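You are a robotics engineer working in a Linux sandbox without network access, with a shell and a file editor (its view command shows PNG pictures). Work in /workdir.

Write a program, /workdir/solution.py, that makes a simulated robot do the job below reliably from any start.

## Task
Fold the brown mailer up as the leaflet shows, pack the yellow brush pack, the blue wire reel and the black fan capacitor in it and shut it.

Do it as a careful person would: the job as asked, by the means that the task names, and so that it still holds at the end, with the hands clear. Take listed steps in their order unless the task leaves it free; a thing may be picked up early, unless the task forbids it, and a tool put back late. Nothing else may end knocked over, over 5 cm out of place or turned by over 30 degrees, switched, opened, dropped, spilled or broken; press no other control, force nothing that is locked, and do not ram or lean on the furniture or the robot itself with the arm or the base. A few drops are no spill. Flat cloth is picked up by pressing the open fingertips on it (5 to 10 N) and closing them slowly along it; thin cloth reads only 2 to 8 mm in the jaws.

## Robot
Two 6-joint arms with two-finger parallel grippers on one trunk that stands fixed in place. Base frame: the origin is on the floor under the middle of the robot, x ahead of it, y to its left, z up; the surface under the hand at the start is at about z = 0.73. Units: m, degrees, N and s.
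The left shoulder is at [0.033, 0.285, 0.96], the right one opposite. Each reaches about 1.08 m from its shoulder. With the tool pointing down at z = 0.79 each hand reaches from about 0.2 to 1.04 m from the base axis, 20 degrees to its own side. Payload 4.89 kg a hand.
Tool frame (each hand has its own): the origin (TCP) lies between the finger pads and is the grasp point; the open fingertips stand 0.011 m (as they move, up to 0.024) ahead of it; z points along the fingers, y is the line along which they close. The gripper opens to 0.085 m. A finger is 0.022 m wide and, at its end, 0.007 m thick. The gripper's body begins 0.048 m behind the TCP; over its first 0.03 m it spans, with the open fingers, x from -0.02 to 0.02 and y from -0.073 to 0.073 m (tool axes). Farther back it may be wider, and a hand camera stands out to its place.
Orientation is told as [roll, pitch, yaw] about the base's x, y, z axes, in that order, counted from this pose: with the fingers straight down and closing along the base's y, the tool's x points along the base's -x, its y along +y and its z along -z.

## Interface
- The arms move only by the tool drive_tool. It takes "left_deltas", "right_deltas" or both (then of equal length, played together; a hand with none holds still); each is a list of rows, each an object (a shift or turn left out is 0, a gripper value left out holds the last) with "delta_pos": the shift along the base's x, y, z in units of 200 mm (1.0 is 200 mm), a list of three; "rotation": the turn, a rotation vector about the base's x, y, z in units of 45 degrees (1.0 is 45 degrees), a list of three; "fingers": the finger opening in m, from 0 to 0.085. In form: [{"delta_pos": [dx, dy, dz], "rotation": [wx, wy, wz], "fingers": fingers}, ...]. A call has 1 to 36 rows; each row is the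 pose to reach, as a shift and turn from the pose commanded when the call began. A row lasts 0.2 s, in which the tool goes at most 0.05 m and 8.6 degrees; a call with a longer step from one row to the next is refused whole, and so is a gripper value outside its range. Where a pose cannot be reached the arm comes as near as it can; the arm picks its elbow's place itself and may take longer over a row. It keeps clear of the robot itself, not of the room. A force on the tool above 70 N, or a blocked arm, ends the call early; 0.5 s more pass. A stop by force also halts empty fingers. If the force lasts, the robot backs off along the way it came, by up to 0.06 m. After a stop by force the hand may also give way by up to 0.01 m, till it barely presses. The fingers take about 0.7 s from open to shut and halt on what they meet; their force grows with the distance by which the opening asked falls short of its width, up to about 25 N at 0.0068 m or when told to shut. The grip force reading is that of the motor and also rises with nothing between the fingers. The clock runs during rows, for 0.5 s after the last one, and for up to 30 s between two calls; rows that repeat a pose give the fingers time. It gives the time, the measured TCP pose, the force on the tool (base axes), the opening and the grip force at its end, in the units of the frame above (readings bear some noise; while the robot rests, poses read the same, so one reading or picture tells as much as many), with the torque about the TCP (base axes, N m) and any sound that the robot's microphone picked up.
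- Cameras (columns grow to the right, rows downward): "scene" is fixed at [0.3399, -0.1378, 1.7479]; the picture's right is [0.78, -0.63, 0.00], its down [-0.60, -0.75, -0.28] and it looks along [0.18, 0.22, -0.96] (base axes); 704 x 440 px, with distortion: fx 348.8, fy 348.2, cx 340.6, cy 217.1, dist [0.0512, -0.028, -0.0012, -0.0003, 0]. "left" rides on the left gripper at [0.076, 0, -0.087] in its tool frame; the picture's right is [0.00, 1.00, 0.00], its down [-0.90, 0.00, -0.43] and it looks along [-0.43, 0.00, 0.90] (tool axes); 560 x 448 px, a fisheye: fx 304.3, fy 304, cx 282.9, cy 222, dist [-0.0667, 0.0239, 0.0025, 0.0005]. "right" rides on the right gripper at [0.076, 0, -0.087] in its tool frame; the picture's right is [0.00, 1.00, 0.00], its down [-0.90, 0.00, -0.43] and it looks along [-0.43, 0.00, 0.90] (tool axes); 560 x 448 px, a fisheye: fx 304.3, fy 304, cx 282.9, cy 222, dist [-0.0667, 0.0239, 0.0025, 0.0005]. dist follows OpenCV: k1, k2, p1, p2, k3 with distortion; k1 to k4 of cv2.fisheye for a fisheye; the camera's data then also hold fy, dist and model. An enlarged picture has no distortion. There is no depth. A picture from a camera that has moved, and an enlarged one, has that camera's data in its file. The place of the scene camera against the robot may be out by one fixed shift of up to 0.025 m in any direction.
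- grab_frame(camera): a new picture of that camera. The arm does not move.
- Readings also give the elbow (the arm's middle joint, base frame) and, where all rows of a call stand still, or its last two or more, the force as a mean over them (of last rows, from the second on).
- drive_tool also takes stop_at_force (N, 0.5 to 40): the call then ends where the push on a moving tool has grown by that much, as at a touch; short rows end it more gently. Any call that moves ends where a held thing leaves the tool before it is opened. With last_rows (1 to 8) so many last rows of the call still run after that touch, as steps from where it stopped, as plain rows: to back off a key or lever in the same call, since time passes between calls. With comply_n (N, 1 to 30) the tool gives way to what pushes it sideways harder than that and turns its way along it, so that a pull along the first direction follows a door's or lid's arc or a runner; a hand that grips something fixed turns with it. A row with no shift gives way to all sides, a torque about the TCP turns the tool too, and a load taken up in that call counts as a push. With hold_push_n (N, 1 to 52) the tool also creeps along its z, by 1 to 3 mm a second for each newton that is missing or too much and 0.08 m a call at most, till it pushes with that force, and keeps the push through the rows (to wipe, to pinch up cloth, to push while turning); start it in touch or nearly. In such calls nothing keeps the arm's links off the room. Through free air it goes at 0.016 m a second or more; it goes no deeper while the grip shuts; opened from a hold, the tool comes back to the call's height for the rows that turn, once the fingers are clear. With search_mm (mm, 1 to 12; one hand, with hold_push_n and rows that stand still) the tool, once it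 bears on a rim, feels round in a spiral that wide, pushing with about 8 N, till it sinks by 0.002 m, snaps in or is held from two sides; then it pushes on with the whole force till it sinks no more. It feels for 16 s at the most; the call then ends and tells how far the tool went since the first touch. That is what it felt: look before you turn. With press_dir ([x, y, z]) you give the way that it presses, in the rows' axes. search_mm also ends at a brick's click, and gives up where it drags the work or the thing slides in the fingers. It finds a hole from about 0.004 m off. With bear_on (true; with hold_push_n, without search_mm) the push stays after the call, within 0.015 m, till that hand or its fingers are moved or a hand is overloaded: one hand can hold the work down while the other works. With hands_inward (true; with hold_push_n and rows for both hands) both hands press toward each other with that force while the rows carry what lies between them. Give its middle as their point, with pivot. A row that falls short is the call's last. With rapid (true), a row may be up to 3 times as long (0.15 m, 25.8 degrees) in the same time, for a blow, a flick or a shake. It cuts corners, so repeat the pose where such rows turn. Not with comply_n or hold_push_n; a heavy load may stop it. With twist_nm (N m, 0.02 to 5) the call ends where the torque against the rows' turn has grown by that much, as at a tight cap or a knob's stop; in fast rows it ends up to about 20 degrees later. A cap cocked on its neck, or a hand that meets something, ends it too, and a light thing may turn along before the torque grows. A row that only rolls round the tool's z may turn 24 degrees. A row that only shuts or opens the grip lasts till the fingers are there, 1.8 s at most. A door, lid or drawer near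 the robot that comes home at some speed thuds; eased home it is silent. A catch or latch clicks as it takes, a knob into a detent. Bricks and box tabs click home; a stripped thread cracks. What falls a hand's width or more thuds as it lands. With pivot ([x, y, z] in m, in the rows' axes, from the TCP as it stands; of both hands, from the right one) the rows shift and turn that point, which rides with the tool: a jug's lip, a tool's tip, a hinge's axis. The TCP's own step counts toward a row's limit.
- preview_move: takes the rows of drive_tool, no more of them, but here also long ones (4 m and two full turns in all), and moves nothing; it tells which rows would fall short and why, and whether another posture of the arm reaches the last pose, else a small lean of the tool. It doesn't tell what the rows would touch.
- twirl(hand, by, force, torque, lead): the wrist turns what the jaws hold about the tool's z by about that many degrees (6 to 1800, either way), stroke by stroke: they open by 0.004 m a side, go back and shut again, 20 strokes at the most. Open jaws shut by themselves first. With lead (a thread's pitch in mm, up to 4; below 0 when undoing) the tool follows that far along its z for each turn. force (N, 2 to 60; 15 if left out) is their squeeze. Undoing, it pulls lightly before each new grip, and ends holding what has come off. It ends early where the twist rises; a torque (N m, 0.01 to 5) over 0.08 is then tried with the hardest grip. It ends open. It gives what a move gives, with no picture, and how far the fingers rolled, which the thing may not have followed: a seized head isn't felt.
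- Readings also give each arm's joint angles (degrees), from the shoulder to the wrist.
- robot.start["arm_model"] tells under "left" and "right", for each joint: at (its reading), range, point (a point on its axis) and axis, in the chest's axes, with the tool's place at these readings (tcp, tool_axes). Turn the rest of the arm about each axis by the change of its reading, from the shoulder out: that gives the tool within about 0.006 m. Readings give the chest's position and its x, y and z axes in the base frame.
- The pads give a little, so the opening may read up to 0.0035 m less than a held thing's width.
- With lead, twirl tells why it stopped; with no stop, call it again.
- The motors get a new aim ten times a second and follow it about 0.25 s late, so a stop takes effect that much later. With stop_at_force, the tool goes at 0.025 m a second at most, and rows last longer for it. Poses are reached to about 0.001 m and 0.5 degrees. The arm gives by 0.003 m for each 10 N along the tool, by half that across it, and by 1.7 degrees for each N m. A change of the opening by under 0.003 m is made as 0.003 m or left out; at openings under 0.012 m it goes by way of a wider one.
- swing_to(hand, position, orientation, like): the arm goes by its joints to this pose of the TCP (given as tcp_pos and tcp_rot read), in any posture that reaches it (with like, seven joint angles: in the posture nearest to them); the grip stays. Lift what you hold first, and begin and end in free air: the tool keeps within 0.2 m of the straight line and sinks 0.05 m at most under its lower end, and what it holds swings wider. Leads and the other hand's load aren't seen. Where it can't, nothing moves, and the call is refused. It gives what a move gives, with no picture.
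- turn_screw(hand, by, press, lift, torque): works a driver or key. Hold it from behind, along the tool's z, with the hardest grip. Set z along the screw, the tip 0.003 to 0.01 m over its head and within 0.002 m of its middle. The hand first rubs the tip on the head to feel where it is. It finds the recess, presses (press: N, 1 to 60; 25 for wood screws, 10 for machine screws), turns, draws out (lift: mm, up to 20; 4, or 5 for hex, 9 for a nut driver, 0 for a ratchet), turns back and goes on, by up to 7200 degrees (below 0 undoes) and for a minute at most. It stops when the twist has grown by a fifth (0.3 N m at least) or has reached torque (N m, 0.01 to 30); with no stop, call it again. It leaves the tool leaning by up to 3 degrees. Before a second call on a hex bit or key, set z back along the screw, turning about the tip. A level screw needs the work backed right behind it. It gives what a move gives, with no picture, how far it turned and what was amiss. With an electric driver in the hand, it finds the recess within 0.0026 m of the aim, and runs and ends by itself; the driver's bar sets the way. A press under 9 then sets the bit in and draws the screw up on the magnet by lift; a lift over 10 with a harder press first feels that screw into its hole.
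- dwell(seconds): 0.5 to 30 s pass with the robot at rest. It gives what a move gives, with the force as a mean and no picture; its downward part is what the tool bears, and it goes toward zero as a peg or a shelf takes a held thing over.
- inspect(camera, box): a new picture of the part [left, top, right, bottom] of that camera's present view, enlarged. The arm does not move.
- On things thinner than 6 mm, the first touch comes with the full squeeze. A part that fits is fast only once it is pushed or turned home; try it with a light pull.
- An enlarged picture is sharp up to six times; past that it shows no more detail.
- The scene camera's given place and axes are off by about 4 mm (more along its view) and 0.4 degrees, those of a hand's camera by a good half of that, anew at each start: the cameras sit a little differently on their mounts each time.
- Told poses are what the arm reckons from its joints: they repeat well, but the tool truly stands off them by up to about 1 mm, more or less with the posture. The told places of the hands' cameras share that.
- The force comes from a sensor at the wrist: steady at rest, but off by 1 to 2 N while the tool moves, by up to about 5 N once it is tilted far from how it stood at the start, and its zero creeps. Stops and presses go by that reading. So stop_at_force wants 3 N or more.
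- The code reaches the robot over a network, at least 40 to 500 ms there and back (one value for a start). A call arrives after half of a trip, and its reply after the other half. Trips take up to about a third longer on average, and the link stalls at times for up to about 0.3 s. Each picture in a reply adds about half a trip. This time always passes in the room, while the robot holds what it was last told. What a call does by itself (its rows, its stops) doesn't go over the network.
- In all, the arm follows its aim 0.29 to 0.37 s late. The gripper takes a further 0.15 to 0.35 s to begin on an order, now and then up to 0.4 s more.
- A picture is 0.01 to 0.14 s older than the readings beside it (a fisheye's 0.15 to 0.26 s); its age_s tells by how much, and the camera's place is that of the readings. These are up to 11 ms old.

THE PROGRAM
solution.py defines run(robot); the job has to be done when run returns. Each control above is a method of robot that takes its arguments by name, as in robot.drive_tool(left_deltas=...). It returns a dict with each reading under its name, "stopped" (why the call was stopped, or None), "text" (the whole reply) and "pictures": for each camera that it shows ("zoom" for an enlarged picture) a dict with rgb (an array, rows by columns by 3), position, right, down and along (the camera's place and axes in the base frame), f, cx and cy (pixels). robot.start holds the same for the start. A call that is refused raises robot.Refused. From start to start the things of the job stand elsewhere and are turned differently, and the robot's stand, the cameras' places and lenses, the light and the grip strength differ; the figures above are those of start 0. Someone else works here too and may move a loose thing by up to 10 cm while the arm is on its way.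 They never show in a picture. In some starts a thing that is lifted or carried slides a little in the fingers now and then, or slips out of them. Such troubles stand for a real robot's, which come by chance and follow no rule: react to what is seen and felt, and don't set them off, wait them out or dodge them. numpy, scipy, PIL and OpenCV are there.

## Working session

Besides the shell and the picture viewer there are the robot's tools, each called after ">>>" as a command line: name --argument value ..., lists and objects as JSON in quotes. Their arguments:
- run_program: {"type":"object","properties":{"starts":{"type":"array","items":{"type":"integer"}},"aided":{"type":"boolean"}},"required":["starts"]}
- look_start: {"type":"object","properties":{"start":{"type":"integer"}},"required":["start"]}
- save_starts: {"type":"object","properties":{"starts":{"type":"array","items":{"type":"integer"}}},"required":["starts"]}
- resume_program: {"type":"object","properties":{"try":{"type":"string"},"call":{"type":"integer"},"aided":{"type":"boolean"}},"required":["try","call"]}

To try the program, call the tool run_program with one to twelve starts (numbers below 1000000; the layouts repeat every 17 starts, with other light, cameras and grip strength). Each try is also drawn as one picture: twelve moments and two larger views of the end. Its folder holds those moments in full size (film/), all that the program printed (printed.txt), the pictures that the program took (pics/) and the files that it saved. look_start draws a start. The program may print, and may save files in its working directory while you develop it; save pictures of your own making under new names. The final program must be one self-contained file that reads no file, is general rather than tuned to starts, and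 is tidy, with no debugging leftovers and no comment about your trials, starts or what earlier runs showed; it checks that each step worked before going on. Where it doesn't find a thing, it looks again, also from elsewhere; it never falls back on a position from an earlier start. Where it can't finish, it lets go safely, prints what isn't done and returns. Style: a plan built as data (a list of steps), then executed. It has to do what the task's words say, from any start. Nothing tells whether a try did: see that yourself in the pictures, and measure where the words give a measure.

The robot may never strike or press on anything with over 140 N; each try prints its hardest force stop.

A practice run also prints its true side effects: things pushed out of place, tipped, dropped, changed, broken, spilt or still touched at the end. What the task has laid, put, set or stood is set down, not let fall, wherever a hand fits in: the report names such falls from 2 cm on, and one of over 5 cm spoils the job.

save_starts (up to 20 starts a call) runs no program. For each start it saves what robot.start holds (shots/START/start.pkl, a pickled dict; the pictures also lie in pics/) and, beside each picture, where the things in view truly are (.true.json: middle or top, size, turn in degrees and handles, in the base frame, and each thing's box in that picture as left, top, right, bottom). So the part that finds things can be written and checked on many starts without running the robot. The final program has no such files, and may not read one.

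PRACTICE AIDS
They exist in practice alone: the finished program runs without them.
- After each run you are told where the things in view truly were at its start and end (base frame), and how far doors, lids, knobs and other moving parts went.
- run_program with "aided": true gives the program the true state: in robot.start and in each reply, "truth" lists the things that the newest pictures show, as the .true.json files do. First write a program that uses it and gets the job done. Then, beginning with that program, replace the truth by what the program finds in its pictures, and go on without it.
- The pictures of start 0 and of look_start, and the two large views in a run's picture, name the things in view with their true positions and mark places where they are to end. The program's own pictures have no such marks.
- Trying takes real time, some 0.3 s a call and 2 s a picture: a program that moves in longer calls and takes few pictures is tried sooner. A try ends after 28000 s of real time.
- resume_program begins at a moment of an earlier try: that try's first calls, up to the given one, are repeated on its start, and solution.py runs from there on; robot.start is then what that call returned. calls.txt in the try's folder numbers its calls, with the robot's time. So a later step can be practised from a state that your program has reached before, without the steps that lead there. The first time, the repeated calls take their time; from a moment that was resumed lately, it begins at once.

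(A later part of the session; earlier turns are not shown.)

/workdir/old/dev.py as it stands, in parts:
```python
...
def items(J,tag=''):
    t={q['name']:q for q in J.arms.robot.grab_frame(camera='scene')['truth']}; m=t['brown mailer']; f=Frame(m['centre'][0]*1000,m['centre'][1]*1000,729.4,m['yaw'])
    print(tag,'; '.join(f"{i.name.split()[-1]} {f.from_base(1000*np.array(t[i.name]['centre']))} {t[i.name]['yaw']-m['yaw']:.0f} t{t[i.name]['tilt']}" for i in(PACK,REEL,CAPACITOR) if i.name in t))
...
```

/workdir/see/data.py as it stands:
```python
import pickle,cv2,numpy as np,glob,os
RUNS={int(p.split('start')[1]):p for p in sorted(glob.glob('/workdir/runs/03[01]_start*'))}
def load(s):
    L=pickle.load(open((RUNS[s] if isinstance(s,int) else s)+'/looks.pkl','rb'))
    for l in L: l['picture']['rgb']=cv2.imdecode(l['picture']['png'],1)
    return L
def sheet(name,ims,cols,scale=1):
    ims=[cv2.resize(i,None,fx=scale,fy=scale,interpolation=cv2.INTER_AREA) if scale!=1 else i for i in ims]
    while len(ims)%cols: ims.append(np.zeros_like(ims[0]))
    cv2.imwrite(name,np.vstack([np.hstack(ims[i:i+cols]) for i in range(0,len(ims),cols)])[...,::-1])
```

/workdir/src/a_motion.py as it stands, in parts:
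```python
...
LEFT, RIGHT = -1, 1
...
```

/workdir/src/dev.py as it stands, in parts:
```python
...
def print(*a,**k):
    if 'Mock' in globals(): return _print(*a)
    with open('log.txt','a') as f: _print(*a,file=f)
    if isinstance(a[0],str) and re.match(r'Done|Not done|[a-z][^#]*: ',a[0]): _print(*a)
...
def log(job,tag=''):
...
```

View /workdir/m1.png

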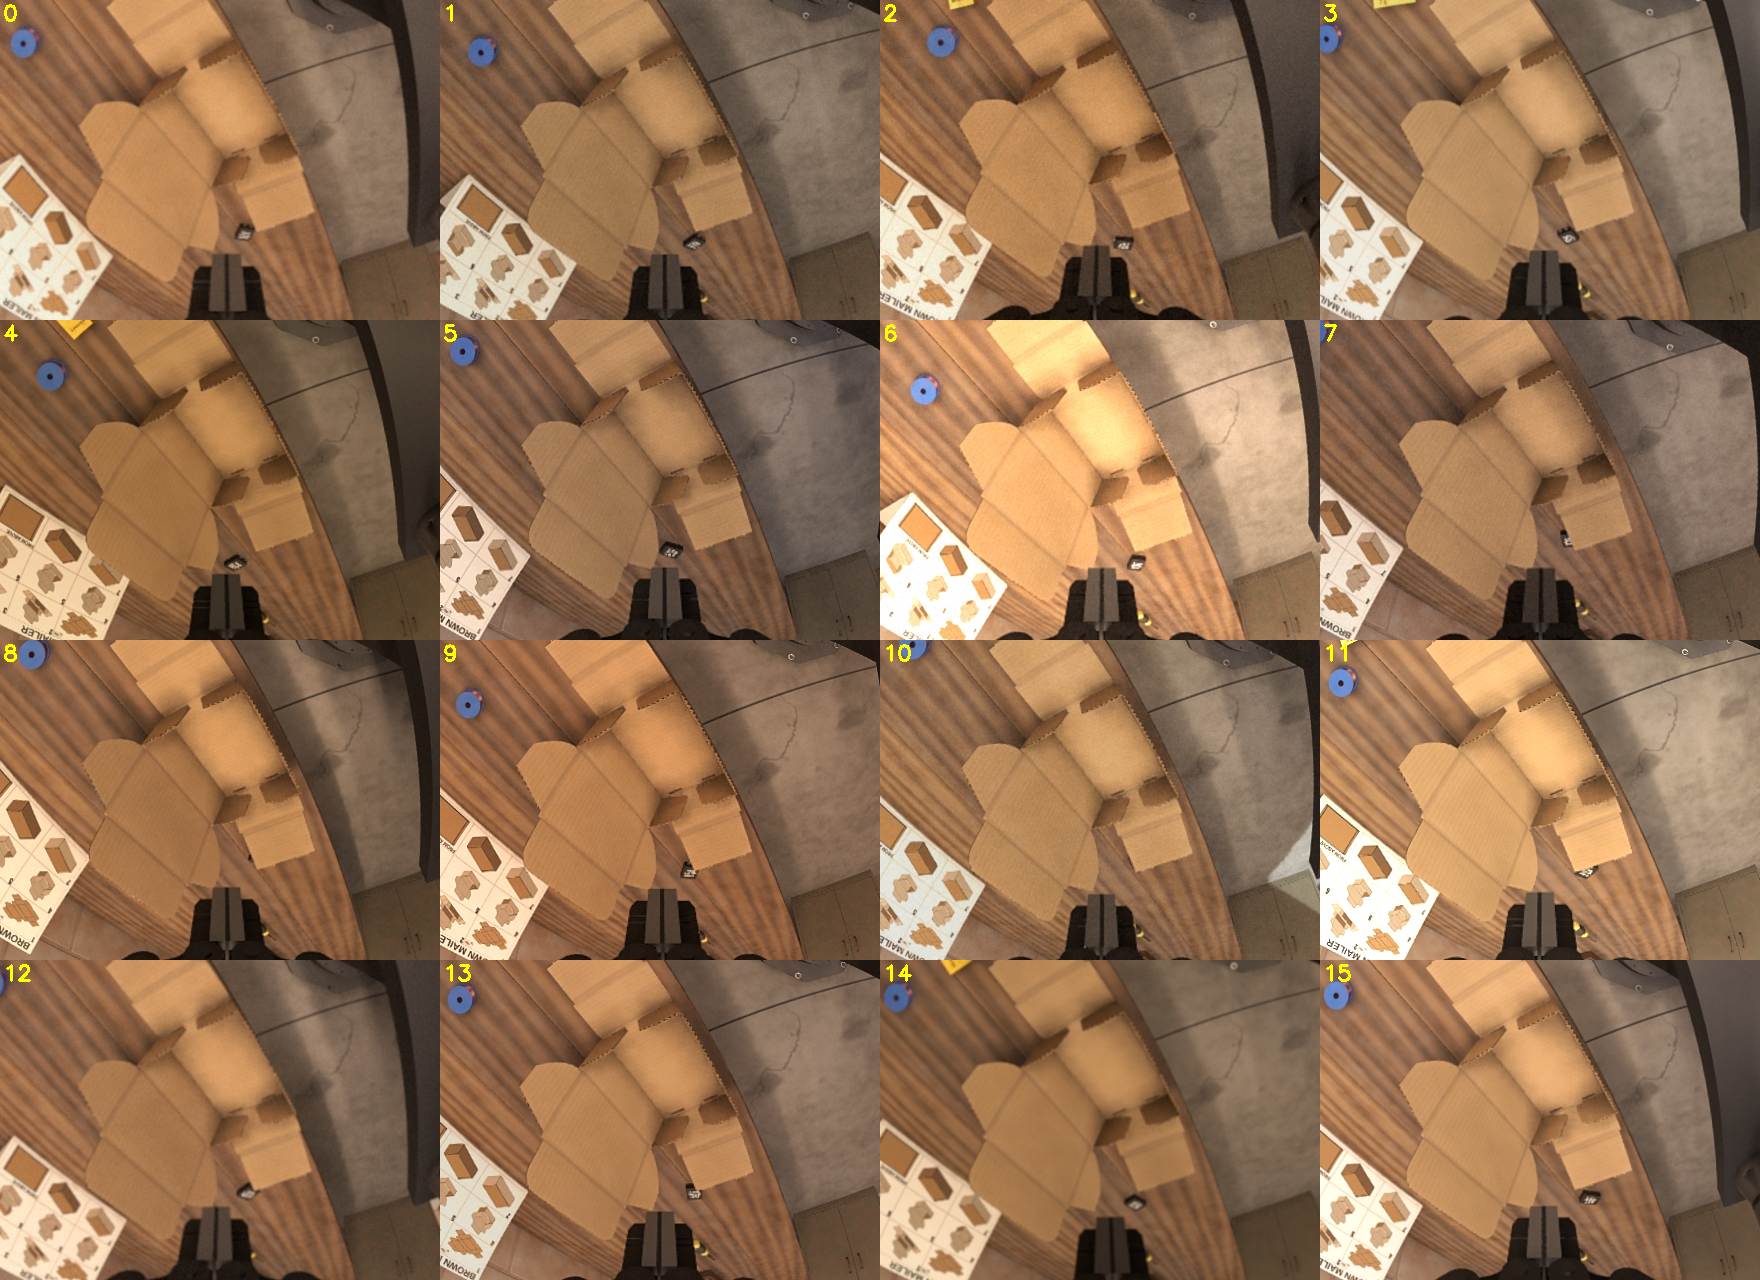

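```bash
cd /workdir/see; python3 - <<'EOF'
from data import *
ims=[]
for s in (2,6,7,14):
    L=load(s); i=[i for i,l in enumerate(L) if l.get('tag')=='RAISE THE RIGHT OUTER WALL'][0]
    im=L[i]['picture']['rgb'][:320,60:500].astype(np.float32)
    l=np.log(cv2.GaussianBlur(im,(0,0),1.0)+8)
    a=l[...,1]-0.6*l[...,0]-0.4*l[...,2]; b=l[...,0]-l[...,2]; y=l.mean(2)
    ref=np.s_[160:200,140:180]
    for c,sc in((a,0.12),(b,0.6),(y,0.8)):
        c=c-np.median(c[ref]); ims.append(np.repeat(np.clip(128+128*c/sc,0,255).astype(np.uint8)[...,None],3,2))
    ims.append(im.astype(np.uint8))
    for n,r in dict(lid=ref,base=np.s_[80:100,230:250],wood=np.s_[100:130,30:60],wood2=np.s_[255:285,290:320],floor=np.s_[100:130,330:360]).items(): print(s,n,np.median(im[r].reshape(-1,3),0),'a %.3f±%.3f b %.2f±%.2f'%(a[r].mean(),a[r].std(),b[r].mean(),b[r].std()))
sheet('/workdir/m1.png',ims,4,1)
EOF
```

```text
Traceback (most recent call last):
  File "<stdin>", line 4, in <module>
IndexError: list index out of range
```

View /workdir/m1.png

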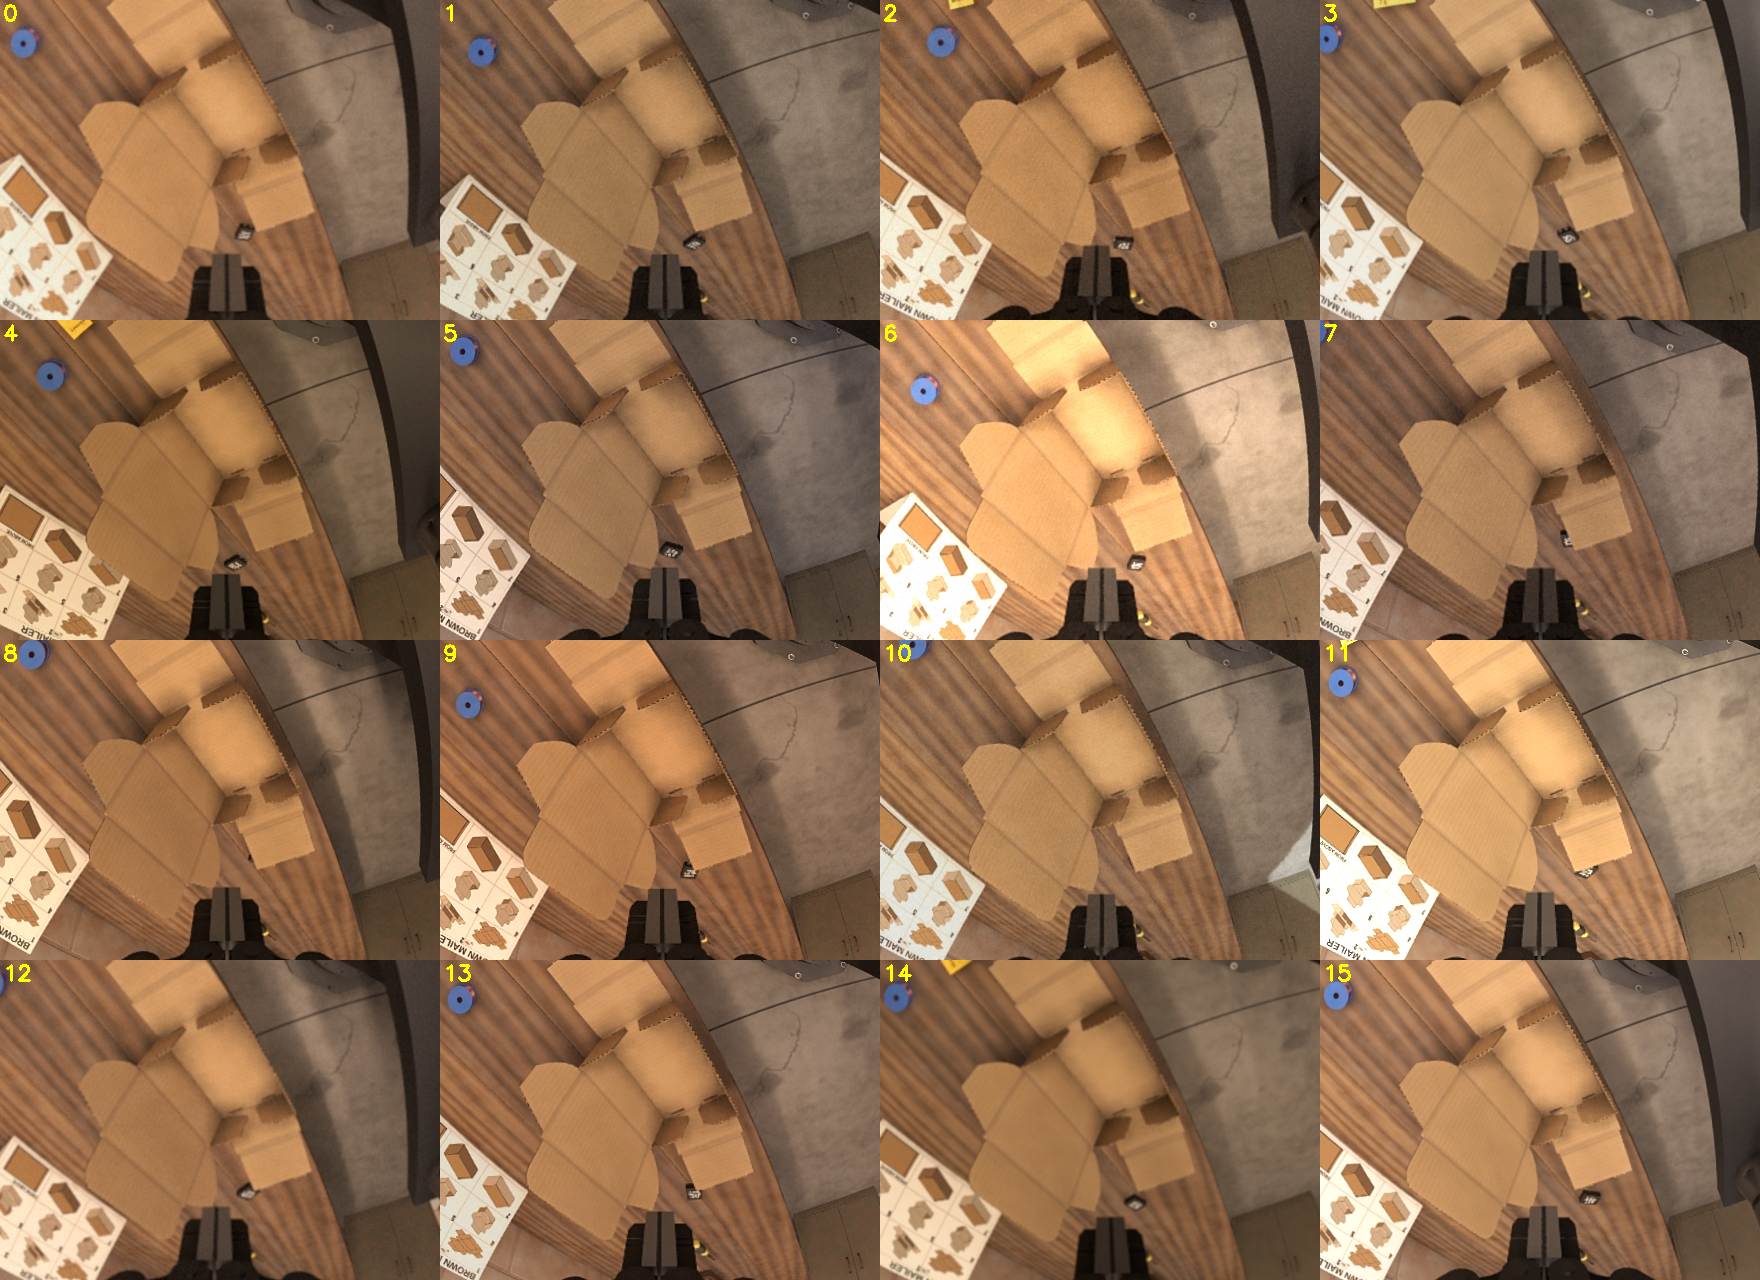

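```bash
cd /workdir/see; python3 - <<'EOF'
from data import *
ims=[]
for s in (2,6,7):
    L=load(s); i=[i for i,l in enumerate(L) if l.get('tag')=='RAISE THE LEFT OUTER WALL'][0]+2
    im=L[i]['picture']['rgb'][:320,100:460].astype(np.float32)
    l=np.log(cv2.GaussianBlur(im,(0,0),1.0)+8)
    a=l[...,1]-0.6*l[...,0]-0.4*l[...,2]; b=l[...,0]-l[...,2]; y=l.mean(2)
    ref=np.s_[160:200,100:140]
    for c,sc in((a,0.12),(b,0.6),(y,0.8)):
        c=c-np.median(c[ref]); ims.append(np.repeat(np.clip(128+128*c/sc,0,255).astype(np.uint8)[...,None],3,2))
    ims.append(im.astype(np.uint8))
    for n,r in dict(lid=ref,base=np.s_[80:100,190:210],wood=np.s_[100:130,0:20],wood2=np.s_[255:285,250:280],floor=np.s_[100:130,290:320]).items(): print(s,n,np.median(im[r].reshape(-1,3),0),'a %.3f±%.3f b %.2f±%.2f'%(a[r].mean(),a[r].std(),b[r].mean(),b[r].std()))
sheet('/workdir/m1.png',ims,4,1)
EOF
```

```text
2 lid [190. 138.  86.] a -0.012±0.005 b 0.74±0.01
2 base [191. 137.  86.] a -0.015±0.005 b 0.74±0.01
2 wood [147. 103.  71.] a -0.065±0.008 b 0.66±0.03
2 wood2 [144.   99.   66.5] a -0.061±0.010 b 0.71±0.03
2 floor [147. 125. 103.] a -0.023±0.006 b 0.33±0.01
6 lid [235. 170. 107.] a -0.012±0.004 b 0.74±0.01
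6 base [253. 190. 122.] a 0.006±0.022 b 0.69±0.05
6 wood [183. 130.  92.] a -0.061±0.008 b 0.64±0.02
6 wood2 [204.5 144.5  96. ] a -0.050±0.010 b 0.71±0.03
6 floor [223. 187. 154.] a -0.026±0.004 b 0.36±0.01
7 lid [195. 146. 100.] a -0.026±0.004 b 0.63±0.01
7 base [187. 139.  95.] a -0.031±0.007 b 0.63±0.01
7 wood [134.  97.  74.] a -0.082±0.008 b 0.55±0.04
7 wood2 [142. 102.  75.] a -0.082±0.007 b 0.58±0.03
7 floor [158. 135. 119.] a -0.042±0.006 b 0.27±0.01
```

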